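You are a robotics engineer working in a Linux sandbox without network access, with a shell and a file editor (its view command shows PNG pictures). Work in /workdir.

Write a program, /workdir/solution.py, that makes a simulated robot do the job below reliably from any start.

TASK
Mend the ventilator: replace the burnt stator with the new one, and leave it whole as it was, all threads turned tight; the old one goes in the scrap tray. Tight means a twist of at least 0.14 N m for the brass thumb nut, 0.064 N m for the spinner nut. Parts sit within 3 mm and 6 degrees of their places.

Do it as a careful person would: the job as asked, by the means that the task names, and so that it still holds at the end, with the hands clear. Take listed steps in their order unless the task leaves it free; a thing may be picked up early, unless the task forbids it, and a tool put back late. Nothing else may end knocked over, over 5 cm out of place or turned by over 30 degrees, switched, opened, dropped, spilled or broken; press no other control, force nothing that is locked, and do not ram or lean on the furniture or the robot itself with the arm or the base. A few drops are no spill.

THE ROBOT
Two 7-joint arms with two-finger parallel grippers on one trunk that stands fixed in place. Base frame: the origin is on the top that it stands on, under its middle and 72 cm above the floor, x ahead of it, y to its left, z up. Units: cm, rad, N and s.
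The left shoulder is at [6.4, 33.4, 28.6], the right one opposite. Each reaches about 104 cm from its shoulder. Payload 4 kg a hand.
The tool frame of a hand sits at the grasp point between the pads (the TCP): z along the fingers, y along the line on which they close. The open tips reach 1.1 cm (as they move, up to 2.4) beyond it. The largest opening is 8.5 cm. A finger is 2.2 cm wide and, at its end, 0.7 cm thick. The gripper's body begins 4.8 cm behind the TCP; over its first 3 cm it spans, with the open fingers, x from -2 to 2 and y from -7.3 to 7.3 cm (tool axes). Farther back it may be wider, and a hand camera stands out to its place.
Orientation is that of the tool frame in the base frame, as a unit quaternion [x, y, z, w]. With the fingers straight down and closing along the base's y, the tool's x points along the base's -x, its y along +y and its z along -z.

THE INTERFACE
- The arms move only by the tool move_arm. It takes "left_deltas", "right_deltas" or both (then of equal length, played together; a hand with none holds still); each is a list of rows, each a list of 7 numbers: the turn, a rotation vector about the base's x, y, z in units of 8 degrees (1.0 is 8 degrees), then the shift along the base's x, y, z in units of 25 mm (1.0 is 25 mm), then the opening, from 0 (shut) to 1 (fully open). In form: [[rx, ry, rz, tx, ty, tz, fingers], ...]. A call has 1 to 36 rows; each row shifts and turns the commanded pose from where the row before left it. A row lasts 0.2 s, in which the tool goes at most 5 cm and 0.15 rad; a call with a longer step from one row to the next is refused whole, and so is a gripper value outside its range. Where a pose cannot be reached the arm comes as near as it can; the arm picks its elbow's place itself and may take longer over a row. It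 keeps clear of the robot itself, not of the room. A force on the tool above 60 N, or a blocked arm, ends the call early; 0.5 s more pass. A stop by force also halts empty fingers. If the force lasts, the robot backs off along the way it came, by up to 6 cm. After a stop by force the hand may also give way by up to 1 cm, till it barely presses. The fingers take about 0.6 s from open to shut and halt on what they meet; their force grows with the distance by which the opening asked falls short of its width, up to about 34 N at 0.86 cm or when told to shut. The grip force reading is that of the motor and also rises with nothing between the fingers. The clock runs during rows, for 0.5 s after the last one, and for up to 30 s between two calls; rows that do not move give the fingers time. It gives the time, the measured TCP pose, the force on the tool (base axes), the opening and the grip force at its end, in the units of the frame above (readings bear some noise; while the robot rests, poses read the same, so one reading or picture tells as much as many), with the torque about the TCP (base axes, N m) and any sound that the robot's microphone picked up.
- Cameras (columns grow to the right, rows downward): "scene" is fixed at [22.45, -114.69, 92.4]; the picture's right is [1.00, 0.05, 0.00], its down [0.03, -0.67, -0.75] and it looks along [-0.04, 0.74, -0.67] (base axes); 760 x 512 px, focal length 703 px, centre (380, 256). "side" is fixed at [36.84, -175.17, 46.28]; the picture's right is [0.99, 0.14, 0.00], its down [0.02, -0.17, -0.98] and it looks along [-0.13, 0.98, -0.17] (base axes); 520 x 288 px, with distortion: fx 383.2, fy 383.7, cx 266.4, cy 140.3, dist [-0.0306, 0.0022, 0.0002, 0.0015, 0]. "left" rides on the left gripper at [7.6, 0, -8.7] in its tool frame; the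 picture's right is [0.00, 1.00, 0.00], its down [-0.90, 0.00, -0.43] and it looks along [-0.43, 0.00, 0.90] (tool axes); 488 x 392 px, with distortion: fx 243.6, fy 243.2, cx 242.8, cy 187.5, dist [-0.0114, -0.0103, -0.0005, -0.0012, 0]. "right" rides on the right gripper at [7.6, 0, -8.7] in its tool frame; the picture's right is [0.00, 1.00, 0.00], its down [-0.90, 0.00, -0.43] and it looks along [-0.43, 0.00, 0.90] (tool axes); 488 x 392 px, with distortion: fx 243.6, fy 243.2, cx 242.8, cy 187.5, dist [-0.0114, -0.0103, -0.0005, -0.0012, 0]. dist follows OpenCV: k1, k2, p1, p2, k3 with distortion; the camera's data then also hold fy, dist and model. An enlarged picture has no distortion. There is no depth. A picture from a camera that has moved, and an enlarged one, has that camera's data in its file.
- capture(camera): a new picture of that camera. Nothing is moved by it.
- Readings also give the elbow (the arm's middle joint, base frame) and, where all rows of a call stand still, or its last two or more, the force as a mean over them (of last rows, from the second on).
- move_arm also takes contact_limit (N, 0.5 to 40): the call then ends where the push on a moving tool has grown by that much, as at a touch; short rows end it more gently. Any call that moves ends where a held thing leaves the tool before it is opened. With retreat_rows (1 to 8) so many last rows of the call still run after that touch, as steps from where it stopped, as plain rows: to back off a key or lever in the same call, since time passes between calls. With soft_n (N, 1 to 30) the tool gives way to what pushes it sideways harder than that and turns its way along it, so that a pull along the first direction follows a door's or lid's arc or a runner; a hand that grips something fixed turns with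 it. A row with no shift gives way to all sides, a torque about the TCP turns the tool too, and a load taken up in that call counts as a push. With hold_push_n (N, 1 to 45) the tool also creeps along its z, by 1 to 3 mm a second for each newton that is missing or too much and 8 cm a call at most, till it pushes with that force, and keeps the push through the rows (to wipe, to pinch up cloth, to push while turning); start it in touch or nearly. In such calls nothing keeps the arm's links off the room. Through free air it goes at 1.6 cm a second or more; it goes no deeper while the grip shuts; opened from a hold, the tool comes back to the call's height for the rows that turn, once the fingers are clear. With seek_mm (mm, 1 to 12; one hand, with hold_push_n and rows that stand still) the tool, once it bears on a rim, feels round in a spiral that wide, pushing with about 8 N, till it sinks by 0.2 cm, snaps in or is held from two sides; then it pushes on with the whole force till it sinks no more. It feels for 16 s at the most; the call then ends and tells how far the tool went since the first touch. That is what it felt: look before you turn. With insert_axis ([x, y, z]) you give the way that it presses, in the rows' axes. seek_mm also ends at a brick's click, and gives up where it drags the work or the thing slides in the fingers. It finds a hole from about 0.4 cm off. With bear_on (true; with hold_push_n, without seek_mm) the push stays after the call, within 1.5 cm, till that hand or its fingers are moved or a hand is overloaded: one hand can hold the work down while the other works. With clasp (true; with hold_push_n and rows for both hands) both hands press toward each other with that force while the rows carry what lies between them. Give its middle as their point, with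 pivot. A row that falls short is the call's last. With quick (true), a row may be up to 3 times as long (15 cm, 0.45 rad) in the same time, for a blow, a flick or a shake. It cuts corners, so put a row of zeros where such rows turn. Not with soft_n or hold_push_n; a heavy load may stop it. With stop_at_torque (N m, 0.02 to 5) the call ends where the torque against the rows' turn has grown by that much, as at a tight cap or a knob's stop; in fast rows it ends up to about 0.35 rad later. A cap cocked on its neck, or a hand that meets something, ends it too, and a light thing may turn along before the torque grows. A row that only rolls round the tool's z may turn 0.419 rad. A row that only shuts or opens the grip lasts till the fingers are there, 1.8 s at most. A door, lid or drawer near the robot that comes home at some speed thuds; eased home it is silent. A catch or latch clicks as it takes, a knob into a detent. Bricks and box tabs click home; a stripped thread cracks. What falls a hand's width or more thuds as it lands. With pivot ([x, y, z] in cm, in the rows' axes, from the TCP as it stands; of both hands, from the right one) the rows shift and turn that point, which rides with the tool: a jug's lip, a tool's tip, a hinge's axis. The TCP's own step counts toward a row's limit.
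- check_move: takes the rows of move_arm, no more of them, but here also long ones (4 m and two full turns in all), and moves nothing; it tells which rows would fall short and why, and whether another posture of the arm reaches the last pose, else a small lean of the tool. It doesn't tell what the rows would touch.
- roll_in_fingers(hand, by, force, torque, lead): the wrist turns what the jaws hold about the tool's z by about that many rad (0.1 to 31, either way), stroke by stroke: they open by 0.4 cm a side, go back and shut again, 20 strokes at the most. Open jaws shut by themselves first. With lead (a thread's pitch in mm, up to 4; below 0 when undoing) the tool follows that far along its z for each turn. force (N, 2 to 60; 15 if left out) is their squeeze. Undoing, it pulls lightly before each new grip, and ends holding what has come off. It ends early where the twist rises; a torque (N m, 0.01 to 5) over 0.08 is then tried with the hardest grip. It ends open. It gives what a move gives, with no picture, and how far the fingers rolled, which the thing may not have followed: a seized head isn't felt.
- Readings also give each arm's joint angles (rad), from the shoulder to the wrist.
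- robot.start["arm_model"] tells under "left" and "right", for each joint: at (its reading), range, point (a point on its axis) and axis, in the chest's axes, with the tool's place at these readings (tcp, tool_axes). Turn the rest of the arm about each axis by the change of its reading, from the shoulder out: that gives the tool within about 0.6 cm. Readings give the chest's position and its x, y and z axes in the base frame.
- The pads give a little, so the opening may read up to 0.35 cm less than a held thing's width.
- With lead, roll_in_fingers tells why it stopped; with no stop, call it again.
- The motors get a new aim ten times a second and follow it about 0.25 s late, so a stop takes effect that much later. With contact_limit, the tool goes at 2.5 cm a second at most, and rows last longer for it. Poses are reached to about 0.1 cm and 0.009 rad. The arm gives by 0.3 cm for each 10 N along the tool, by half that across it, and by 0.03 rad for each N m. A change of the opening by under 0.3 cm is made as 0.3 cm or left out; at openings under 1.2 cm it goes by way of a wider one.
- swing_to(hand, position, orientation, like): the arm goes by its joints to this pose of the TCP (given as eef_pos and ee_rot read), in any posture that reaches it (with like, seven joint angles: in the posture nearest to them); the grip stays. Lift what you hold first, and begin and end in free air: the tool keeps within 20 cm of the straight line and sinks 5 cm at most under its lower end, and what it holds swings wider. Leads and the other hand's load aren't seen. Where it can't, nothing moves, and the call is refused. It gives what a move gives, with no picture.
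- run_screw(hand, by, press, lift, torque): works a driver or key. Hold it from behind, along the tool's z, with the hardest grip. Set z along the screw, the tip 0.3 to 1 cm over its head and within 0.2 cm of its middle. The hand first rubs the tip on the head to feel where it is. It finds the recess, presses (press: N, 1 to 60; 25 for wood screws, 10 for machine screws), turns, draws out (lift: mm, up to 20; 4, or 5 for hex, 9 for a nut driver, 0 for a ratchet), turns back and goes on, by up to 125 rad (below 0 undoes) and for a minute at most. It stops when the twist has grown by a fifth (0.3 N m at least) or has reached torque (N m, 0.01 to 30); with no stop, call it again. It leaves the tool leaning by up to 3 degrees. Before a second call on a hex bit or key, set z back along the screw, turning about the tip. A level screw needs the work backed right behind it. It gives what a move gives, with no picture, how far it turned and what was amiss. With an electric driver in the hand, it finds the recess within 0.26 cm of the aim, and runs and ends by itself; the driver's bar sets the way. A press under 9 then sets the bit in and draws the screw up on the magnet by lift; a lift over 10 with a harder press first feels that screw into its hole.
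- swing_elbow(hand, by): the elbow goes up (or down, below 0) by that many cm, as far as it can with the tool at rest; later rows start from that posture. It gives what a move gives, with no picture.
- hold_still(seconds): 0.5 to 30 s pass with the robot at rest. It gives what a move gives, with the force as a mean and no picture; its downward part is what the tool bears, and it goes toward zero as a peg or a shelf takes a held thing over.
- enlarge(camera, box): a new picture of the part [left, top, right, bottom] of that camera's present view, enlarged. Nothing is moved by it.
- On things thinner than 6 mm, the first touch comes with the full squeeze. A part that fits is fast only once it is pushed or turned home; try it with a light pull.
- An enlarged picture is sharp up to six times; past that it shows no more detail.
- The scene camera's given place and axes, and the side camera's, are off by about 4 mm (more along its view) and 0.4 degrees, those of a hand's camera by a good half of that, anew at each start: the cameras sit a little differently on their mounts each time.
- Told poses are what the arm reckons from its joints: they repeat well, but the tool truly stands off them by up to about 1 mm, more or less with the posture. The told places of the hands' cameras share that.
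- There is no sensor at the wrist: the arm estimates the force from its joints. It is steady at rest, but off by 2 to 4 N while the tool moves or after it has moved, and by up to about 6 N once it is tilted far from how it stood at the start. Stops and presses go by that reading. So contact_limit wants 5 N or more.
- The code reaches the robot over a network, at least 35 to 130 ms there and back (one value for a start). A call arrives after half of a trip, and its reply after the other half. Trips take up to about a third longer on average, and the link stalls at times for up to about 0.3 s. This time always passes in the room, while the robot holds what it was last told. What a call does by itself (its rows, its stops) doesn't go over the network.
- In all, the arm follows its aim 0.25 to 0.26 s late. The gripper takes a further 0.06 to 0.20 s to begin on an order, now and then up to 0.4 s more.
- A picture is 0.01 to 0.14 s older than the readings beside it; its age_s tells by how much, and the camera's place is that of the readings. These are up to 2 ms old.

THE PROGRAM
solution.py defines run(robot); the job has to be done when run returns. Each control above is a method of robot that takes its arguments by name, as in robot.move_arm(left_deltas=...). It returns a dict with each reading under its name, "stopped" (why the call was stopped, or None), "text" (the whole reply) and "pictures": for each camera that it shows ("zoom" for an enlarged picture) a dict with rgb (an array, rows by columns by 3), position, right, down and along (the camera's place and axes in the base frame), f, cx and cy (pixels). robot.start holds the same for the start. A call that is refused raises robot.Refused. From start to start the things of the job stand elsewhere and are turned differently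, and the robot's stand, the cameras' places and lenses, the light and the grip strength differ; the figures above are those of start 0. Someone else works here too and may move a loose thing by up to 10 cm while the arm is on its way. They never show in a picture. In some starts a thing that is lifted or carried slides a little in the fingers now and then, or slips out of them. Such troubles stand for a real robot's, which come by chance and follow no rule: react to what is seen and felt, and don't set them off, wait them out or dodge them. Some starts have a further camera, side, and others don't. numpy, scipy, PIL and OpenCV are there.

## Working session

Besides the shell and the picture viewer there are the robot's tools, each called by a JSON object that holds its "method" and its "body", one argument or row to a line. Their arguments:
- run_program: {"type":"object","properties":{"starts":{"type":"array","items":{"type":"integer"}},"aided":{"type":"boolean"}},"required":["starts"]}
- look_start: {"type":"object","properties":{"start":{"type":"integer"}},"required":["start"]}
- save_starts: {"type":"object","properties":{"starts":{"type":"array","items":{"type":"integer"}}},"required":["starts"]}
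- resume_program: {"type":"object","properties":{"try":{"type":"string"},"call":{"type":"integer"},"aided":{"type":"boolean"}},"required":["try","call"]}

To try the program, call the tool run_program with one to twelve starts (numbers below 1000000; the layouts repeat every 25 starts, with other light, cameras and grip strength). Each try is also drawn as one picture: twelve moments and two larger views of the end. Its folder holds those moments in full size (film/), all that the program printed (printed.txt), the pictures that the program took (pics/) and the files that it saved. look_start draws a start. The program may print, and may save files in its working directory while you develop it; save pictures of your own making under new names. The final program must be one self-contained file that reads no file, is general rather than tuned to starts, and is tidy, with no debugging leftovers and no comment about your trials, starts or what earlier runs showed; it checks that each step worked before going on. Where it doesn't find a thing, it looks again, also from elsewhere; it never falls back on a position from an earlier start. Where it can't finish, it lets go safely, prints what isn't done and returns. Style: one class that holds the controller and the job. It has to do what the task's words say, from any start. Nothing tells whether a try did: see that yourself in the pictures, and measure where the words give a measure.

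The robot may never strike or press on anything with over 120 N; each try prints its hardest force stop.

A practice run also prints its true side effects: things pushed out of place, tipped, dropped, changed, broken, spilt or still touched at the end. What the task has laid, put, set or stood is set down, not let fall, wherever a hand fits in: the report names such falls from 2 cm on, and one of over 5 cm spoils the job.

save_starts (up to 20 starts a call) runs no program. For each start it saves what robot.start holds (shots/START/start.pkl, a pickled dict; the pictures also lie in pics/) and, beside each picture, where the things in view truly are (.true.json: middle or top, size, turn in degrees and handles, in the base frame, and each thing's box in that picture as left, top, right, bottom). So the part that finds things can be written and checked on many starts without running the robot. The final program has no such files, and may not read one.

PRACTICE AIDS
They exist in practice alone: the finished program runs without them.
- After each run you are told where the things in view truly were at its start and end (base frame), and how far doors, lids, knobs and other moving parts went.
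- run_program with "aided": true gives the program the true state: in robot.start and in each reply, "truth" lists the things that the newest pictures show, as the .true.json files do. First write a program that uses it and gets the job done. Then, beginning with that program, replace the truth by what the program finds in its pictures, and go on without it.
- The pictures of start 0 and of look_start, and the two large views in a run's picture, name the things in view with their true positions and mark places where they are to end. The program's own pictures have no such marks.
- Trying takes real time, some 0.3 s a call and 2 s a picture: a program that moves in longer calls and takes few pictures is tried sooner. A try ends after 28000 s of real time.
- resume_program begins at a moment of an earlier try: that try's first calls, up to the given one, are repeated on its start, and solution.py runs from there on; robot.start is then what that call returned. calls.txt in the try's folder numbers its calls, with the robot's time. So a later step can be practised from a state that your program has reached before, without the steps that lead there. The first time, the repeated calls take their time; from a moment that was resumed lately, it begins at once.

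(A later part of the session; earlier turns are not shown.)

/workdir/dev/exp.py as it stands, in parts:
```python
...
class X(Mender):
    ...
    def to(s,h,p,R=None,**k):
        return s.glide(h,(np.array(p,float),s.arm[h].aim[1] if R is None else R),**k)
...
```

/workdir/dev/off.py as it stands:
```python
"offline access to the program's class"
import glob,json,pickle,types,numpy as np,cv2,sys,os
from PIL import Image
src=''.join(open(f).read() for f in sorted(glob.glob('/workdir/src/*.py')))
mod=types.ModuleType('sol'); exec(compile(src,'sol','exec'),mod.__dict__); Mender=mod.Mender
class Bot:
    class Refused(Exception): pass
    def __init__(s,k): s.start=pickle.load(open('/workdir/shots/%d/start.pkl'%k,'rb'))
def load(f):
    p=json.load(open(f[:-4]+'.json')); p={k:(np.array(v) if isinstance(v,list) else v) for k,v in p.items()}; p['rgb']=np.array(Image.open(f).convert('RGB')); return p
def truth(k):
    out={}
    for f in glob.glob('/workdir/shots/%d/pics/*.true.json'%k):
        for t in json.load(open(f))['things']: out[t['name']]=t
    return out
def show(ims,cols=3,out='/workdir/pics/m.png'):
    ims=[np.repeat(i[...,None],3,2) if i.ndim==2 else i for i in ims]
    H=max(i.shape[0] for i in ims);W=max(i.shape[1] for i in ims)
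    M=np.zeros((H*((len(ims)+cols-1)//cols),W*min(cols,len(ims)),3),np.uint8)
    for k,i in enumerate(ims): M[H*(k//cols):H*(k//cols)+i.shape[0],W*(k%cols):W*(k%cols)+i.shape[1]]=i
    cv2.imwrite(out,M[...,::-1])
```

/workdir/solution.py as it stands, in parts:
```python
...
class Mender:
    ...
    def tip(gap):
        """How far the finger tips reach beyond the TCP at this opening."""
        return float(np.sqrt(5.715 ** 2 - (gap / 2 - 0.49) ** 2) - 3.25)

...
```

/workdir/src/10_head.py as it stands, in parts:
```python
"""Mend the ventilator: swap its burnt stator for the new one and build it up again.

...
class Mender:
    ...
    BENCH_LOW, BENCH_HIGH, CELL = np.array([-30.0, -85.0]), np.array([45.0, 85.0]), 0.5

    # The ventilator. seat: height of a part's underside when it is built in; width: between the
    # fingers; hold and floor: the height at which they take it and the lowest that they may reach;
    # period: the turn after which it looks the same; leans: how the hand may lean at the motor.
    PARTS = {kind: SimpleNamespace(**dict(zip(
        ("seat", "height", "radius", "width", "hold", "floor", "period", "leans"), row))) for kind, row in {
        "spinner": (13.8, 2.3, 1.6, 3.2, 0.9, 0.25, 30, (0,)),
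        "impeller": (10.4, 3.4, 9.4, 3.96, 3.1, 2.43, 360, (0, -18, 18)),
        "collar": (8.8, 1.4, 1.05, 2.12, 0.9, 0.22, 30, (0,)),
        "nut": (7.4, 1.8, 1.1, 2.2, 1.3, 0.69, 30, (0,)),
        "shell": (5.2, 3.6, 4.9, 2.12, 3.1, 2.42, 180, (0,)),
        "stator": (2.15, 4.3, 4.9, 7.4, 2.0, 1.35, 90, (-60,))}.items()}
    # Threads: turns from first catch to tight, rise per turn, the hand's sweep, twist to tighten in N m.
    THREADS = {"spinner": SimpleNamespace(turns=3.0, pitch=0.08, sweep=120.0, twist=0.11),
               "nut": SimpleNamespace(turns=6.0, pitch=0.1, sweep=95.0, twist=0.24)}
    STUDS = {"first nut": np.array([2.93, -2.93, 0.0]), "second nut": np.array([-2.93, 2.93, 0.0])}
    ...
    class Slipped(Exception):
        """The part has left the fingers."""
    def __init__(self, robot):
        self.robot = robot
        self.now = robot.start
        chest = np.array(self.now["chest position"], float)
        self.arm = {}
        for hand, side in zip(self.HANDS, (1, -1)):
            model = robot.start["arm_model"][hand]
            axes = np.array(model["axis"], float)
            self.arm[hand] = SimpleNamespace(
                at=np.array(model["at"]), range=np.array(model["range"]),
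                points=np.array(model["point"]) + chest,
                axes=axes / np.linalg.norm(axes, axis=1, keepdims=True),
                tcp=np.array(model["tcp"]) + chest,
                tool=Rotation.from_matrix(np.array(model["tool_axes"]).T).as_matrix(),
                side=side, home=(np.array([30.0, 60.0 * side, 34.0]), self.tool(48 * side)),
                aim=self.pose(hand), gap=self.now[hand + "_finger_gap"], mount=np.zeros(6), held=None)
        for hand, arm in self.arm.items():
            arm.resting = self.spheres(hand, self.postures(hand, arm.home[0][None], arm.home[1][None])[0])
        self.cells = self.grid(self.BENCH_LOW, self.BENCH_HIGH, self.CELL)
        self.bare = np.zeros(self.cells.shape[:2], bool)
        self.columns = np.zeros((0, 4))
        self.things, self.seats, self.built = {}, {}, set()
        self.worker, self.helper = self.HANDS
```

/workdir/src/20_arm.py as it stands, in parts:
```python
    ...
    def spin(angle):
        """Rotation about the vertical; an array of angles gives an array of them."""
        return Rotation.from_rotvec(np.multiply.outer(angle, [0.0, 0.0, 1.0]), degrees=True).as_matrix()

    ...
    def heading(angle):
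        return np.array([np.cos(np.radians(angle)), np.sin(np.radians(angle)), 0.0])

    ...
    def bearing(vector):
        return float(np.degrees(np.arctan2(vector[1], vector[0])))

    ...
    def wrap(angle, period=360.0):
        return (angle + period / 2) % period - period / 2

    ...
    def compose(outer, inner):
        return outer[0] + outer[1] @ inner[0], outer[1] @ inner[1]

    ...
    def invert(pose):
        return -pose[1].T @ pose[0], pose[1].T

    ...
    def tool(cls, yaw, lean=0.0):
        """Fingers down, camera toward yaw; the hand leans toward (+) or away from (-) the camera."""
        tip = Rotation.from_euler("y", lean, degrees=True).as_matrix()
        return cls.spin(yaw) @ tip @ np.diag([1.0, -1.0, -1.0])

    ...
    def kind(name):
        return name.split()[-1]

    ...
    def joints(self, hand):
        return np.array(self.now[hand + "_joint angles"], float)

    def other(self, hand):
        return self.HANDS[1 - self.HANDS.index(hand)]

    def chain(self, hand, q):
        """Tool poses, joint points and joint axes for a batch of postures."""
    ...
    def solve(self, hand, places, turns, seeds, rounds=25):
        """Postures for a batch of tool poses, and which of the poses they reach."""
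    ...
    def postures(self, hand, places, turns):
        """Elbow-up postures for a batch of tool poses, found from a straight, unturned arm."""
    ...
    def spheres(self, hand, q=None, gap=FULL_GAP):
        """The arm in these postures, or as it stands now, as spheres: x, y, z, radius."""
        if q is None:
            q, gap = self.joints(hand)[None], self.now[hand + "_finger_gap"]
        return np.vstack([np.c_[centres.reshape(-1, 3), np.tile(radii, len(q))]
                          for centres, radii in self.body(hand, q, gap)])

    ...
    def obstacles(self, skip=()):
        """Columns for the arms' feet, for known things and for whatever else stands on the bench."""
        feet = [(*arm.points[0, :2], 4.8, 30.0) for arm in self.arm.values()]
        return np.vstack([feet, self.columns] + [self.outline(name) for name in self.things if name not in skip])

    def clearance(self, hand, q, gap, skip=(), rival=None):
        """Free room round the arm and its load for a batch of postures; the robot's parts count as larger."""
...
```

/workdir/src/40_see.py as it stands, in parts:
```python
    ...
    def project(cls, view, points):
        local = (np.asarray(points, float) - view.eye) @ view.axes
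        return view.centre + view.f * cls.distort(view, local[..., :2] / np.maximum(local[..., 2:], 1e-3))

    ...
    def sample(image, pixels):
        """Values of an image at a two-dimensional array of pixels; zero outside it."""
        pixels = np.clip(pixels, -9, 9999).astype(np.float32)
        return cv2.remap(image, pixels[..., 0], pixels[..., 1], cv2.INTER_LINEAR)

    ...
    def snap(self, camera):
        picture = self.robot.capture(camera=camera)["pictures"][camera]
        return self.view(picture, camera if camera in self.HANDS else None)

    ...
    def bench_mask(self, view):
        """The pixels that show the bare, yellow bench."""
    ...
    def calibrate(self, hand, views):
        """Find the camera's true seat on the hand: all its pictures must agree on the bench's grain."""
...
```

```bash
cd /workdir && cat > src/30_move.py <<'EOF'
    # ------------------------------------------------------------------ motion

    @staticmethod
    def between(start, end, stride=4.0, sweep=8.0):
        """Evenly spaced poses on the straight way from one pose to another, without the first."""
        shift = end[0] - start[0]
        twist = Rotation.from_matrix(end[1] @ start[1].T).as_rotvec()
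        count = int(max(1, np.ceil(np.linalg.norm(shift) / stride),
                        np.ceil(np.degrees(np.linalg.norm(twist)) / sweep)))
        return [(start[0] + shift * part, Rotation.from_rotvec(twist * part).as_matrix() @ start[1])
                for part in np.arange(1, count + 1) / count]

    def play(self, hand, steps, **options):
        """Run (place, turn, gap) steps as rows. Returns whether all of them were done."""
        arm = self.arm[hand]
        for first in range(0, len(steps), 36):
            rows, chunk = [], steps[first:first + 36]
            place, turn = start = arm.aim
            for new_place, new_turn, gap in chunk:
                twist = Rotation.from_matrix(new_turn @ turn.T).as_rotvec(degrees=True)
                rows.append([*map(float, np.round(twist / 8, 7)), *map(float, np.round((new_place - place) / 2.5, 7)),
                             float(np.clip(gap / self.FULL_GAP, 0, 1))])
                place, turn = new_place, new_turn
            self.now = self.robot.move_arm(**{hand + "_deltas": rows}, **options)
            arm.aim, arm.gap = (place, turn), chunk[-1][2]
            cut_short = bool(self.now["stopped"]) or "out of reach" in self.now["text"]
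            if cut_short:
                arm.aim = self.stopped_at(hand, start[0], place)
            self.check_hold(hand)
            if cut_short:
                return False
        return True

    def stopped_at(self, hand, start, end):
        """The commanded pose after a call that ended early: on its line, as far as the tool got."""
        place, turn = self.pose(hand)
        way = (end - start) / max(np.linalg.norm(end - start), 1e-9)
        on_line = start + way * ((place - start) @ way)
        aimed = self.arm[hand].aim[1]
        if np.linalg.norm(on_line - place) > 0.3 or Rotation.from_matrix(aimed @ turn.T).magnitude() > 0.03:
            return place, turn
        return on_line, aimed

    def check_hold(self, hand):
        """Raise Slipped when the fingers have closed on the place where the part was."""
        held = self.arm[hand].held
        if held and self.now[hand + "_finger_gap"] < self.part(held.name).width - 0.7:
            self.release(hand)
            raise self.Slipped(held.name)

    def release(self, hand):
        """Book the held part as standing where the hand has it now."""
        arm = self.arm[hand]
        place, turn = self.compose(self.pose(hand), arm.held.pose)
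        self.things[arm.held.name] = place, self.spin(self.yaw((place, turn)))
        arm.held = None

    def glide(self, hand, *poses, gap=None, stride=4.0, **options):
        """Straight moves through these poses."""
        arm = self.arm[hand]
        gap = arm.gap if gap is None else gap
        steps, start = [], arm.aim
        for end in poses:
            steps += [(*pose, gap) for pose in self.between(start, end, stride)]
            start = end
        return self.play(hand, steps, **options)

    def shift(self, hand, by, **options):
        place, turn = self.arm[hand].aim
        return self.glide(hand, (place + by, turn), **options)

    def settle(self, hand, pose):
        """Creep onto a pose until the readings agree with it."""
        for _ in range(3):
            error = pose[0] - self.pose(hand)[0]
            if np.linalg.norm(error[:2]) < 0.045 or np.linalg.norm(error) > 0.4:
                break
            self.shift(hand, 0.8 * error)

    def grip(self, hand, gap):
        """Drive the fingers to an opening and return the opening that they reach."""
        self.play(hand, [(*self.arm[hand].aim, gap)])
        return self.now[hand + "_finger_gap"]

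    def trace(self, hand, poses, q=None):
        """The postures along straight moves through these poses, or None if they leave the reach."""
        q = self.joints(hand) if q is None else q
        place, turn = self.chain(hand, q[None])[:2]
        start, path = (place[0], turn[0]), []
        for end in poses:
            for place, turn in self.between(start, end, 2.0, 12.0):
                solved, reached = self.solve(hand, place[None], turn[None], q[None], 12)
                if not reached[0]:
                    return None
                q = solved[0]
                path.append(q)
            start = end
        return np.array(path)

    def routes(self, hand, goal):
        """Ways to a pose: the straight one, then up, across and down with growing detours."""
        place, turn = self.arm[hand].aim
        twist = Rotation.from_matrix(goal[1] @ turn.T).as_rotvec()
        angle = np.linalg.norm(twist)
        twists = [twist] + ([twist * (1 - 2 * np.pi / angle)] if angle > 1.2 else [])
        halfway = [Rotation.from_rotvec(twist / 2).as_matrix() @ turn for twist in twists]
        for middle in halfway:
            yield [((place + goal[0]) / 2, middle), goal]
        for out, rise in ((0, 0), (0, 4), (5, 0), (0, 10), (7, 10), (12, 4), (0, 18), (14, 18), (24, 10)):
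            level = max(place[2], goal[0][2]) + rise
            first, last = np.r_[place[:2], level], np.r_[goal[0][:2], level]
            for middle in halfway:
                route = [(first, turn), ((first + last) / 2 + [out, 0, 0], middle), (last, goal[1]), goal]
                yield [pose for pose, before in zip(route, [(place, turn)] + route)
                       if np.linalg.norm(pose[0] - before[0]) + np.abs(pose[1] - before[1]).max() > 1e-6] or [goal]

    def travel(self, hand, goal, gap=None, skip=()):
        """Go through free air to a pose."""
        arm = self.arm[hand]
        gap = arm.gap if gap is None else gap
        width = self.now[hand + "_finger_gap"] if arm.held else gap
        for _ in range(3):
            for route in self.routes(hand, goal):
                path = self.trace(hand, route)
                if path is None:
                    continue
                room = self.clearance(hand, np.vstack([self.joints(hand), path]), width, skip)
                if room.min() > min(1.0, room[0] - 0.2, max(room[-1], 0.0) - 0.2):
                    if self.glide(hand, *route, gap=gap, stride=2.5 if arm.held else 4.0):
                        return self.raise_elbow(hand)
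                    self.raise_elbow(hand)
                    break
            else:
                break
        self.swing(hand, goal, gap, skip)

    def raise_elbow(self, hand):
        """Bring the elbow back up when it has wandered sideways."""
        if abs(self.joints(hand)[2]) > 0.45:
            self.now = self.robot.swing_elbow(hand=hand, by=25.0)
            self.check_hold(hand)

    def swing(self, hand, goal, gap, skip):
        """Change to a fresh posture high above the bench, then go on to the goal."""
        arm = self.arm[hand]
        (end,), (reached,) = self.postures(hand, goal[0][None], goal[1][None])
        if not reached or arm.held:
            raise RuntimeError("the %s arm has no clear way" % hand)
        self.shift(hand, self.UP * max(0.0, 28 - arm.aim[0][2]), gap=gap)
        above = (np.r_[goal[0][:2], max(goal[0][2], 28.0)], goal[1])
        for out in (0, 8, 16, 24):
            over = (above[0] + [out, 0, 0], goal[1])
            path = self.trace(hand, [above, over], end)
            if path is None or self.clearance(hand, np.linspace(self.joints(hand), path[-1], 25), gap, skip).min() < 0.5:
                continue
            try:
                self.now = self.robot.swing_to(hand=hand, position=over[0].tolist(), like=path[-1].tolist(),
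                                               orientation=Rotation.from_matrix(over[1]).as_quat().tolist())
            except self.robot.Refused:
                continue
            arm.aim = self.pose(hand) if self.now["stopped"] else over
            if self.glide(hand, above, goal, gap=gap):
                return
        raise RuntimeError("the %s arm has no clear way" % hand)

    def rest(self, hand):
        """Take an empty hand out to its side, clear of the bench and of the other arm."""
        arm = self.arm[hand]
        if np.linalg.norm(arm.aim[0] - arm.home[0]) > 1.0:
            self.travel(hand, arm.home, self.FULL_GAP)

EOF
cat > src/50_survey.py <<'EOF'
    # ------------------------------------------------------------------ finding things

    def lookouts(self, hand, place, height, count):
        """Reachable poses that look down on a place from different sides, in the order of the wrist's turn."""
        for lean in (0, -25, 25):
            yaws = np.arange(0, 360, 20.0)
            turns = self.tool(yaws, lean)
            places = np.r_[place[:2], 0.0] - height * turns[:, :, 2]
            usable = self.ease(hand, places, turns, self.FULL_GAP) > -3.0
            if usable.sum() >= 3:
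                order = np.argsort(self.postures(hand, places[usable], turns[usable])[0][:, 6])
                picks = order[np.unique(np.linspace(0, len(order) - 1, count).round().astype(int))]
                return list(zip(places[usable][picks], turns[usable][picks]))
        return []

    def look(self, hand, poses):
        """Pictures from those of the poses that the hand can get to."""
        self.rest(self.other(hand))
        views = []
        for pose in poses:
            try:
                self.travel(hand, pose, self.FULL_GAP)
            except RuntimeError:
                continue
            views.append(self.snap(hand))
        return views

    def overlook(self, hand):
        """Pictures of this hand's half of the bench."""
        side = self.arm[hand].side
        return self.look(hand, [(np.array([x, y * side, 36.0]), self.tool(yaw * side, lean))
                                for x, y, yaw, lean in ((14, 66, 80, 0), (32, 44, 20, -12), (24, 12, -25, 0), (18, -10, -50, -15))])

    def chart(self, views):
        """Note the bare bench; whatever else stands on it and is not known becomes an obstacle."""
        for view in views:
            close = np.linalg.norm(self.cells - view.eye, axis=2) < 2.0 * view.eye[2]
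            self.bare |= close & (self.sample(self.bench_mask(view), self.project(view, self.cells)) > 0.99)
        self.columns = np.zeros((0, 4))
        known = self.distances(self.cells.reshape(-1, 3)).reshape(self.bare.shape) < 2.0
        bench = ndimage.binary_closing(self.bare | known, iterations=2) | self.bare
        depth = ndimage.distance_transform_edt(~bench) * self.CELL
        behind = np.maximum.accumulate(self.bare[::-1], axis=0)[::-1]
        solid = (behind & (depth > 0.9) & (depth < 12))[::5, ::5]
        self.columns = np.c_[self.cells[::5, ::5][solid][:, :2], np.full(solid.sum(), 1.8),
                             np.minimum(30.0, 4.0 + 2.5 * depth[::5, ::5][solid])]

    def distances(self, places, skip=()):
        """How far these places lie from the nearest thing that stands on the bench."""
        columns = np.vstack([self.obstacles(skip), np.r_[self.MAST[0, :2], 8.0, 0.0]])
        return np.concatenate([(np.linalg.norm(chunk[:, None, :2] - columns[:, :2], axis=2) - columns[:, 2]).min(1)
                               for chunk in np.array_split(places, 1 + len(places) // 3000)])

    def survey(self):
        """Look the bench over, calibrate the hands' cameras and find the ventilator, the new stator and the tray."""
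        for hand in sorted(self.HANDS, key=lambda hand: -abs(self.arm[hand].aim[0][1])):
            self.raise_elbow(hand)
            self.rest(hand)
        views = {hand: self.overlook(hand) for hand in self.HANDS}
        self.place_fan(self.find_fan(sum(views.values(), [])))
        fan = self.things["base"][0]
        self.helper, self.worker = sorted(self.HANDS, key=lambda hand: np.linalg.norm(self.arm[hand].points[0] - fan))
        views[self.worker] += self.look(self.worker, self.lookouts(self.worker, fan, 28.0, 4))
        self.locate("tray", sum(views.values(), []))
        self.locate("new stator", sum(views.values(), []))
        self.chart(sum(views.values(), []))
        for hand in (self.helper, self.worker):
            for place in self.spots("stator")[::7]:
                poses = self.lookouts(hand, place, 14.0, 3)
                if poses:
                    views[hand] += self.look(hand, poses)
                    break
            if self.calibrate(hand, views[hand]) < 40:
                raise RuntimeError("the %s hand's camera shows too little of the bench" % hand)
            views[hand] = [self.view(view.picture, hand) for view in views[hand]]
        self.place_fan(self.measure_fan(views[self.worker]))

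    def place_fan(self, poses):
        """Book the ventilator's parts as built in, given the poses of its base and its impeller."""
        base, impeller = poses
        self.things.update(base=base, rotor=base)
        for name in ("burnt stator", "new stator", "shell", *self.STUDS, "collar", "impeller", "spinner"):
            offset = self.STUDS.get(name, np.zeros(3))
            self.seats[name] = self.compose(base, (offset + self.UP * self.part(name).seat, self.spin(self.bearing(offset))))
        self.seats["impeller"] = self.seats["impeller"][0], impeller[1]
        self.built = set(self.seats) - {"new stator"}
        self.things.update({name: self.seats[name] for name in self.built})

EOF
cat > src/60_handle.py <<'EOF'
    # ------------------------------------------------------------------ choosing grips and places

    def motor(self):
        """The names of all that is on the base now."""
        return {"base", "rotor"} | self.built

    def opening(self, name):
        return min(self.FULL_GAP, self.part(name).width + 1.4)

    def grip_pose(self, name, place, yaw, lean):
        """The tool pose that grips an upright part at a place; arrays of places and yaws give arrays."""
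        part, turn, slant = self.part(name), self.tool(yaw, lean), np.radians(abs(lean))
        beyond = (part.hold - part.floor - 1.1 * np.sin(slant)) / np.cos(slant)
        return place + self.UP * part.hold + turn[..., 2] * (beyond - self.tip(part.width)), turn

    def backed(self, pose):
        """The pose from which the camera shows what lies between the fingers at the given one."""
        return pose[0] + 7.0 * self.UP - 4.0 * pose[1][..., 2], pose[1]

    def grip_ease(self, name, hand, lean, places, yaws, at_motor=False):
        """The ease of each grip, with its approach."""
        pose = self.grip_pose(name, np.broadcast_to(places, (len(yaws), 3)), yaws, lean)
        skip = {name} | (self.motor() if at_motor else set())
        ease = self.ease(hand, *pose, self.opening(name), skip)
        usable = np.isfinite(ease)
        backed = self.ease(hand, *self.backed((pose[0][usable], pose[1][usable])), self.opening(name), skip)
        ease[usable] = np.minimum(ease[usable], backed)
        if at_motor:
            twist = yaws - self.yaw(self.seats[name])
            if self.kind(name) == "nut":
                ease[np.abs(self.wrap(twist, 180)) > 16] = -np.inf
            elif name == "shell":
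                ease -= np.abs(self.wrap(twist - 45, 180)) / 15
        return ease

    def grips(self, name, hand, lean):
        """The tool yaws with which this hand could take the part where it is, and their ease."""
        yaws = self.yaw(self.things[name]) + np.arange(0, 360, {"stator": 90.0, "shell": 15.0}.get(self.kind(name), 30.0))
        ease = self.grip_ease(name, hand, lean, self.things[name][0], yaws, name in self.built)
        return yaws[np.isfinite(ease)], ease[np.isfinite(ease)]

    def ways(self, name, at_motor=True):
        """Hands and leans for handling a part, the preferred ones first."""
        hands = (self.helper, self.worker) if self.kind(name) == "stator" else (self.worker, self.helper)
        return product(hands, self.part(name).leans if at_motor else (0, -18, 18, -35))

    def spots(self, name):
        """Free places on the bench for a part, the best first."""
        edge = ndimage.distance_transform_edt(ndimage.binary_closing(self.bare, iterations=3)) * self.CELL
        front = self.cells[self.bare][:, 0].max() - self.cells[..., 0]
        usable = (edge > 2.5) & (front > 4.5)
        places, front = self.cells[::3, ::3][usable[::3, ::3]], front[::3, ::3][usable[::3, ::3]]
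        spare = self.distances(places, {name}) - self.part(name).radius
        cost = (0.1 * np.linalg.norm(places - self.things["base"][0], axis=1)
                + 0.7 * np.maximum(4.0 - spare, 0) + 0.25 * np.maximum(9.0 - front, 0))
        order = np.argsort(cost)
        return places[order][spare[order] > 0.8]

    def landing(self, name, hand, lean, from_yaw, onward=None):
        """The best free place and tool yaw for setting a part down, or None; onward rates them further."""
        spots = self.spots(name)
        for chunk in np.array_split(spots, 1 + len(spots) // 12):
            places, yaws = np.repeat(chunk, 12, axis=0), np.tile(from_yaw + np.arange(-180, 180, 30.0), len(chunk))
            ease = self.grip_ease(name, hand, lean, places, yaws) - np.abs(yaws - from_yaw) / 150
            usable = np.flatnonzero(ease > -4.5)
            if onward and len(usable):
                usable = usable[onward(places[usable], yaws[usable])]
            if len(usable):
                best = usable[np.argmax(ease[usable])]
                return places[best], yaws[best]
        return None

    def plan_parking(self, name, onward=None):
        """A grip, as hand, lean and yaw, and a place with a yaw for moving a part to the bench."""
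        for hand, lean in self.ways(name, name in self.built):
            yaws, ease = self.grips(name, hand, lean)
            landing = self.landing(name, hand, lean, yaws[np.argmax(ease)], onward) if len(yaws) else None
            if landing:
                return (hand, lean, yaws[np.argmax(ease)]), landing
        raise RuntimeError("no hand can move the %s to a free place" % name)

    def plan_carry(self, name, goal, ways, at_motor):
        """A grip, and the goal with a tool yaw, for carrying a part to a pose; None if there is none."""
        turns = self.yaw(goal) - self.yaw(self.things[name]) + np.arange(0, 360, self.part(name).period)
        for hand, lean in ways:
            yaws, ease = self.grips(name, hand, lean)
            if len(yaws):
                ends = yaws[:, None] + turns
                distinct, index = np.unique(np.round(ends % 360, 3), return_inverse=True)
                ease = (ease[:, None] - np.abs(self.wrap(turns)) / 150
                        + self.grip_ease(name, hand, lean, goal[0], distinct, at_motor)[index.reshape(ends.shape)])
                best = np.unravel_index(np.argmax(ease), ease.shape)
                if np.isfinite(ease[best]):
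                    return (hand, lean, yaws[best[0]]), (goal[0], ends[best])
        return None

    def onward(self, name):
        """A test of places and yaws on the bench: can a grip that suits the motor take the part from there?"""
        turns = np.arange(0, 360, 90.0)
        ways = [way for way in self.ways(name)
                if np.isfinite(self.grip_ease(name, *way, self.seats[name][0], self.yaw(self.seats[name]) + turns, True)).any()]
        return lambda places, yaws: np.any([self.grip_ease(name, *way, places, yaws + turn) > -2.5
                                            for way in ways for turn in turns], axis=0)

    # ------------------------------------------------------------------ handling parts

    def reach_for(self, name, hand, lean, yaw):
        """Look at a part and put the open fingers round it. Returns False when it has to be planned anew."""
        self.rest(self.other(hand))
        expected = self.things[name]
        self.travel(hand, self.backed(self.grip_pose(name, expected[0], yaw, lean)), self.opening(name))
        if not self.inspect(hand, name):
            self.search(name)
            return False
        turned = self.wrap(self.yaw(self.things[name]) - self.yaw(expected))
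        if np.linalg.norm(self.things[name][0] - expected[0]) > 0.9 or abs(turned) > 8:
            return False
        pose, start = self.grip_pose(name, self.things[name][0], yaw + turned, lean), self.arm[hand].aim
        back = self.backed(pose)[0] - pose[0]
        if self.glide(hand, (pose[0] + 0.6 * back, pose[1])) and self.glide(hand, pose, stride=0.5, contact_limit=9):
            self.settle(hand, pose)
            return True
        self.glide(hand, start, stride=2.0)
        return False

    def take(self, name, hand, lean, yaw):
        """Grip a part and lift it clear. Returns whether the hand has it."""
        if not self.reach_for(name, hand, lean, yaw):
            return False
        arm, part = self.arm[hand], self.part(name)
        if abs(self.grip(hand, part.width - 1.2) - part.width + 0.05) > 0.25:
            self.grip(hand, self.opening(name))
            self.glide(hand, self.backed(arm.aim), stride=2.0)
            return False
        thing = self.things.pop(name)
        place, turn = self.compose(self.invert(self.pose(hand)), thing)
        arm.held = SimpleNamespace(name=name, lean=lean, pose=(place * [1, 0, 1], turn),
                                   twist=self.yaw(arm.aim) - self.yaw(thing))
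        if name in self.built:
            self.built.remove(name)
            fit = self.STUD_TOP + 0.3 if self.kind(name) in ("stator", "nut") else self.SHAFT_TOP + 0.3
            self.shift(hand, self.UP * (fit - thing[0][2]), stride=0.35)
            self.shift(hand, self.UP * (self.clear_height(name) - fit), stride=1.5)
        else:
            self.shift(hand, self.UP * 4.0, stride=1.0)
        return True

    def clear_height(self, name):
        """The height of a part's underside at which it is clear of what it fits onto."""
        return (self.STUD_TOP if self.kind(name) == "nut" else self.SHAFT_TOP) + 1.3

    def carrying(self, hand, place, yaw):
        """The tool pose that holds the part upright at a place, with about this tool yaw."""
        held = self.arm[hand].held
        return self.compose((place, self.spin(yaw - held.twist)), self.invert(held.pose))

    def held_height(self, hand):
        return self.compose(self.pose(hand), self.arm[hand].held.pose)[0][2]

    def let_go(self, hand):
        """Open the fingers round a part that stands, back away and return whether it is seen there."""
        name = self.arm[hand].held.name
        self.release(hand)
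        self.grip(hand, self.opening(name))
        self.glide(hand, self.backed(self.arm[hand].aim), stride=1.5)
        return name

    def set_down(self, hand, place, yaw):
        """Lower the held part onto a free place. Returns False, still holding it, if something is in the way."""
        self.travel(hand, self.carrying(hand, place + 4.5 * self.UP, yaw))
        for _ in range(2):
            self.glide(hand, self.carrying(hand, place - 0.5 * self.UP, yaw), stride=0.4, contact_limit=6)
            if self.held_height(hand) < place[2] + 0.9:
                name = self.let_go(hand)
                self.things[name][0][2] = place[2]
                return True
            self.shift(hand, 0.5 * self.UP)
        self.shift(hand, 4.0 * self.UP, stride=1.5)
        return False

    def put_aside(self, hand, landing=None):
        """Stand the held part on the bench and see that it is there."""
        arm = self.arm[hand]
        name = arm.held.name
        for _ in range(4):
            landing = landing or self.landing(name, hand, arm.held.lean, self.yaw(arm.aim))
            if landing is None:
                break
            if self.set_down(hand, *landing):
                if not self.inspect(hand, name):
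                    self.search(name)
                return
            self.columns = np.vstack([self.columns, (*landing[0][:2], 2.0 + self.part(name).radius, 4.5)])
            landing = None
        raise RuntimeError("there is no free place for the %s" % name)

    def insert(self, hand, yaw):
        """Lower the held part onto its seat, feeling round for the holes. Returns whether it went home."""
        arm = self.arm[hand]
        name, seat = arm.held.name, self.entry(arm.held.name)
        hover = np.r_[seat[:2], self.clear_height(name)]
        self.travel(hand, self.carrying(hand, hover, yaw), skip=self.motor() if self.kind(name) == "nut" else ())
        if not self.inspect_held(hand):
            return False
        height = self.STUD_TOP - 0.6 if self.kind(name) == "stator" else hover[2] - 0.9
        for offset, turn in self.probes(name):
            pose = self.carrying(hand, np.r_[seat[:2], height] + offset, yaw + turn)
            self.glide(hand, pose, stride=1.0, contact_limit=12)
            self.settle(hand, pose)
            self.shift(hand, self.UP * (seat[2] - 0.35 - height), stride=0.3, contact_limit=6)
            if self.held_height(hand) < seat[2] + 0.22:
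                self.built.add(self.let_go(hand))
                self.things[name][0][2] = seat[2]
                return True
            height = self.held_height(hand) + 0.35
            self.shift(hand, 0.35 * self.UP)
        self.shift(hand, self.UP * (hover[2] - height), stride=0.5)
        return False

    def entry(self, name):
        """Where a part comes to rest when it is lowered onto its seat; a nut rests on its thread's start."""
        thread = self.THREADS.get(self.kind(name))
        return self.seats[name][0] + self.UP * (thread.turns * thread.pitch if thread else 0.0)

    def probes(self, name):
        """Small shifts and turns to try, one after the other, while a part does not go down."""
        turns = {"shell": (1.5, -1.5), "stator": (1.5, -1.5), "impeller": (15, -15, 35, -35)}.get(self.kind(name), ())
        ring = [(0.13 * self.heading(angle), 0.0) for angle in (0, 180, 60, 240, 120, 300)]
        return [(np.zeros(3), turn) for turn in (0.0, 0.0, *turns)] + ring

EOF
cat > src/70_job.py <<'EOF'
    # ------------------------------------------------------------------ threads

    def stroke_yaw(self, name):
        """The worker's easiest yaw for the middle of the strokes that turn a nut."""
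        yaws, ease = self.grips(name, self.worker, 0)
        for end in (-0.5, 0.5):
            pose = self.grip_pose(name, np.tile(self.things[name][0], (len(yaws), 1)),
                                  yaws + end * self.THREADS[self.kind(name)].sweep, 0)
            ease = ease + self.ease(self.worker, *pose, self.opening(name), self.motor())
        if len(yaws):
            roll = self.postures(self.worker, *self.grip_pose(name, self.things[name][0], yaws, 0))[0][:, 6]
            ease[np.abs(roll) > 2.9 - np.radians(self.THREADS[self.kind(name)].sweep) / 2] = -np.inf
        if not np.isfinite(ease).any():
            raise RuntimeError("no hand can turn the %s" % name)
        return yaws[np.argmax(ease)]

    def bar_blades(self, yaw):
        """Put the helper's shut fingers between two blades, so that the rotor cannot turn."""
        fan, hand = self.things["base"][0], self.helper
        sweep = yaw + np.linspace(-0.5, 0.5, 5) * self.THREADS["spinner"].sweep
        rival = self.spheres(self.worker, self.postures(self.worker, *self.grip_pose(
            "spinner", np.tile(self.seats["spinner"][0], (5, 1)), sweep, 0))[0], self.opening("spinner"))
        poses = []
        for gap, skew, lean in product((0, 120, 240), (0, -15, 15, -30, 30), (50, 40, 60)):
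            side = self.yaw(self.things["impeller"]) + self.BLADE_GAP + gap
            turn = self.tool(side + skew, lean)
            poses.append((fan + 7.2 * self.heading(side) + 10.3 * self.UP - self.tip(0) * turn[:, 2], turn, abs(skew) / 60))
        places, turns, skews = map(np.array, zip(*poses))
        ease = self.ease(hand, places, turns, 0.0, self.motor(), rival) - skews
        if not np.isfinite(ease).any():
            raise RuntimeError("no hand can hold the impeller")
        pose = places[np.argmax(ease)], turns[np.argmax(ease)]
        self.travel(hand, (pose[0] + 4.0 * self.UP - 4.0 * pose[1][:, 2], pose[1]), 0.0)
        if not self.glide(hand, pose, stride=0.5, contact_limit=9):
            self.free_blades()
            raise RuntimeError("the fingers did not get between the blades")

    def free_blades(self):
        self.shift(self.helper, 4.0 * self.UP - 4.0 * self.arm[self.helper].aim[1][:, 2], stride=1.0)
        self.rest(self.helper)

    def start_turning(self, name):
        """Set the worker's open fingers round a nut on its thread and return their yaw."""
        for _ in range(4):
            yaw = self.stroke_yaw(name)
            if self.reach_for(name, self.worker, 0, yaw):
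                if name == "spinner":
                    self.bar_blades(yaw)
                return yaw
            if name not in self.built:
                return None
        raise RuntimeError("the fingers did not get round the %s" % name)

    def stop_turning(self, name, yaw):
        """Take the hands off a nut."""
        pose = self.grip_pose(name, self.things[name][0], yaw, 0)
        if name == "spinner":
            self.free_blades()
        self.glide(self.worker, pose, gap=self.part(name).width + 0.8)
        self.glide(self.worker, self.backed(pose), stride=1.5)

    def wind(self, name, yaw, turns, squeeze):
        """Turn a nut stroke by stroke, following its thread; turns above zero undo it."""
        thread, width = self.THREADS[self.kind(name)], self.part(name).width
        place, rows = self.things[name][0], int(np.ceil(thread.sweep / 24))
        yaws = yaw + np.sign(turns) * thread.sweep * np.linspace(-0.5, 0.5, rows + 1)
        self.glide(self.worker, self.grip_pose(name, place, yaws[0], 0), gap=width + 0.7)
        steps = []
        for _ in range(int(np.ceil(abs(turns) * 360 / (0.97 * thread.sweep)))):
            steps += [(*self.grip_pose(name, place, angle, 0), width - squeeze) for angle in yaws]
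            steps.append((*steps[-1][:2], width + 0.7))
            place[2] = np.clip(place[2] + np.sign(turns) * thread.pitch * thread.sweep / 360,
                               self.seats[name][0][2], self.entry(name)[2])
            steps += [(*self.grip_pose(name, place, angle, 0), width + 0.7) for angle in yaws[-2::-1]]
        if not self.play(self.worker, steps):
            raise RuntimeError("the hand was stopped while turning the %s" % name)

    def comes_off(self, name, yaw):
        """Try a nut with a light pull and leave it where it was."""
        hand, width = self.worker, self.part(name).width
        pose = self.grip_pose(name, self.things[name][0], yaw, 0)
        self.glide(hand, pose, gap=width + 0.7)
        self.grip(hand, width - 1.0)
        free = self.shift(hand, 0.6 * self.UP, stride=0.1, contact_limit=6)
        self.glide(hand, pose, stride=0.2)
        self.grip(hand, width + 0.7)
        return free

    def undo(self, name):
        """Unscrew a nut and stand it on the bench."""
        yaw = self.start_turning(name)
        for turns in (self.THREADS[self.kind(name)].turns + 0.3, 0.7, 1.5, 3.0):
            self.wind(name, yaw, turns, 0.6)
            if self.comes_off(name, yaw):
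                self.stop_turning(name, yaw)
                return self.park(name)
        raise RuntimeError("the %s does not come off" % name)

    def tighten(self, name, yaw):
        """Run a nut down and turn it until the twist has risen. Returns whether it is tight."""
        hand, thread = self.worker, self.THREADS[self.kind(name)]
        self.wind(name, yaw, 0.5 - thread.turns if name == "spinner" else -thread.turns, 0.4)
        for _ in range(8):
            self.glide(hand, self.grip_pose(name, self.things[name][0], yaw + 43, 0), gap=self.part(name).width + 0.7)
            self.now = self.robot.roll_in_fingers(hand=hand, by=1.5, force=15.0, torque=thread.twist)
            self.arm[hand].aim, self.arm[hand].gap = self.pose(hand), self.now[hand + "_finger_gap"]
            if "torque asked for" in (self.now["stopped"] or ""):
                self.things[name][0][2] = self.seats[name][0][2]
                return not self.comes_off(name, yaw)
        return False

    def screw_on(self, name):
        """Put a nut on its thread and tighten it."""
        for _ in range(3):
            self.install(name)
            yaw = self.start_turning(name)
            if yaw is None:
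                continue
            tight = self.tighten(name, yaw)
            self.stop_turning(name, yaw)
            if tight:
                return
            self.things[name][0][2] = self.entry(name)[2]
            self.undo(name)
        raise RuntimeError("the %s does not get tight" % name)

    # ------------------------------------------------------------------ the job

    def attempts(self, name, step):
        """Repeat a step with a part until it reports success; a part that slips is looked for again."""
        for _ in range(10):
            try:
                if step():
                    return
            except self.Slipped:
                self.recover(name)
        raise RuntimeError("handling the %s failed again and again" % name)

    def park(self, name):
        """Take a part off the motor and stand it on the bench."""
        def step():
            if name in self.built:
                grip, landing = self.plan_parking(name)
                if self.take(name, *grip):
                    self.put_aside(grip[0], landing)
            return name not in self.built
        self.attempts(name, step)

    def scrap(self, name):
        """Stand a part in the tray."""
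        def step():
            if self.in_tray(name):
                return True
            place, turn = self.things["tray"]
            goal = (place + self.UP * self.TRAY_FLOOR, turn)
            plan = self.plan_carry(name, goal, self.ways(name), False)
            if plan is None and name not in self.built:
                plan = self.plan_carry(name, goal, self.ways(name, False), False)
            grip, landing = plan or self.plan_parking(name)
            if self.take(name, *grip):
                if not (plan and self.lay_in_tray(grip[0], landing[1])):
                    self.put_aside(grip[0], None if plan else landing)
            return False
        self.attempts(name, step)

    def lay_in_tray(self, hand, yaw):
        """Check where the tray is now and lower the held part into it. Returns whether it was let go."""
        name, before = self.arm[hand].held.name, self.things["tray"]
        self.travel(hand, self.backed(self.carrying(hand, before[0] + 4.0 * self.UP, yaw)))
        if not self.inspect_tray(hand):
            return False
        tray = self.things["tray"]
        place, yaw = tray[0] + self.UP * self.TRAY_FLOOR, yaw + self.wrap(self.yaw(tray) - self.yaw(before), 90)
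        if not np.isfinite(self.grip_ease(name, hand, self.arm[hand].held.lean, place, np.array([yaw]))[0]):
            return False
        if not self.set_down(hand, place, yaw):
            return False
        if not (self.inspect(hand, name) and self.inspect_tray(hand)):
            self.search(name)
        return True

    def in_tray(self, name):
        return np.abs(self.compose(self.invert(self.things["tray"]), self.things[name])[0]).max() < 2.8

    def install(self, name):
        """Fetch a part from the bench and seat it on the motor."""
        def step():
            if name in self.built:
                return True
            plan = self.plan_carry(name, self.seats[name], self.ways(name), True)
            if plan is None:
                grip, landing = self.plan_parking(name, self.onward(name))
                if self.take(name, *grip):
                    self.put_aside(grip[0], landing)
                return False
            (hand, lean, yaw), (place, end_yaw) = plan
            self.rest(self.other(hand))
            before = self.yaw(self.seats[name])
            self.travel(hand, self.backed(self.grip_pose(name, place, end_yaw, lean)), self.opening(name))
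            self.inspect_seat(hand, name)
            if self.take(name, hand, lean, yaw):
                twist = self.arm[hand].held.twist
                seat_yaw = end_yaw - twist + self.wrap(self.yaw(self.seats[name]) - end_yaw + twist, self.part(name).period)
                if not self.insert(hand, seat_yaw + twist):
                    self.put_aside(hand)
                elif not self.inspect(hand, name):
                    self.search(name)
            return False
        self.attempts(name, step)

    def mend(self):
        """The whole job, step by step."""
        self.survey()
        self.things["room for the impeller"] = self.plan_parking("impeller")[1][0], np.eye(3)
        self.undo("spinner")
        del self.things["room for the impeller"]
        self.park("impeller")
        self.park("collar")
        for name in self.STUDS:
            self.undo(name)
        self.park("shell")
        self.scrap("burnt stator")
        self.install("new stator")
        self.install("shell")
        for name in self.STUDS:
            self.screw_on(name)
        self.install("collar")
        self.install("impeller")
        self.screw_on("spinner")
        for hand in self.HANDS:
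            self.rest(hand)
EOF
python3 -c "
import sys; sys.path.insert(0,'dev')
import off"
```

```text
(no output)
```

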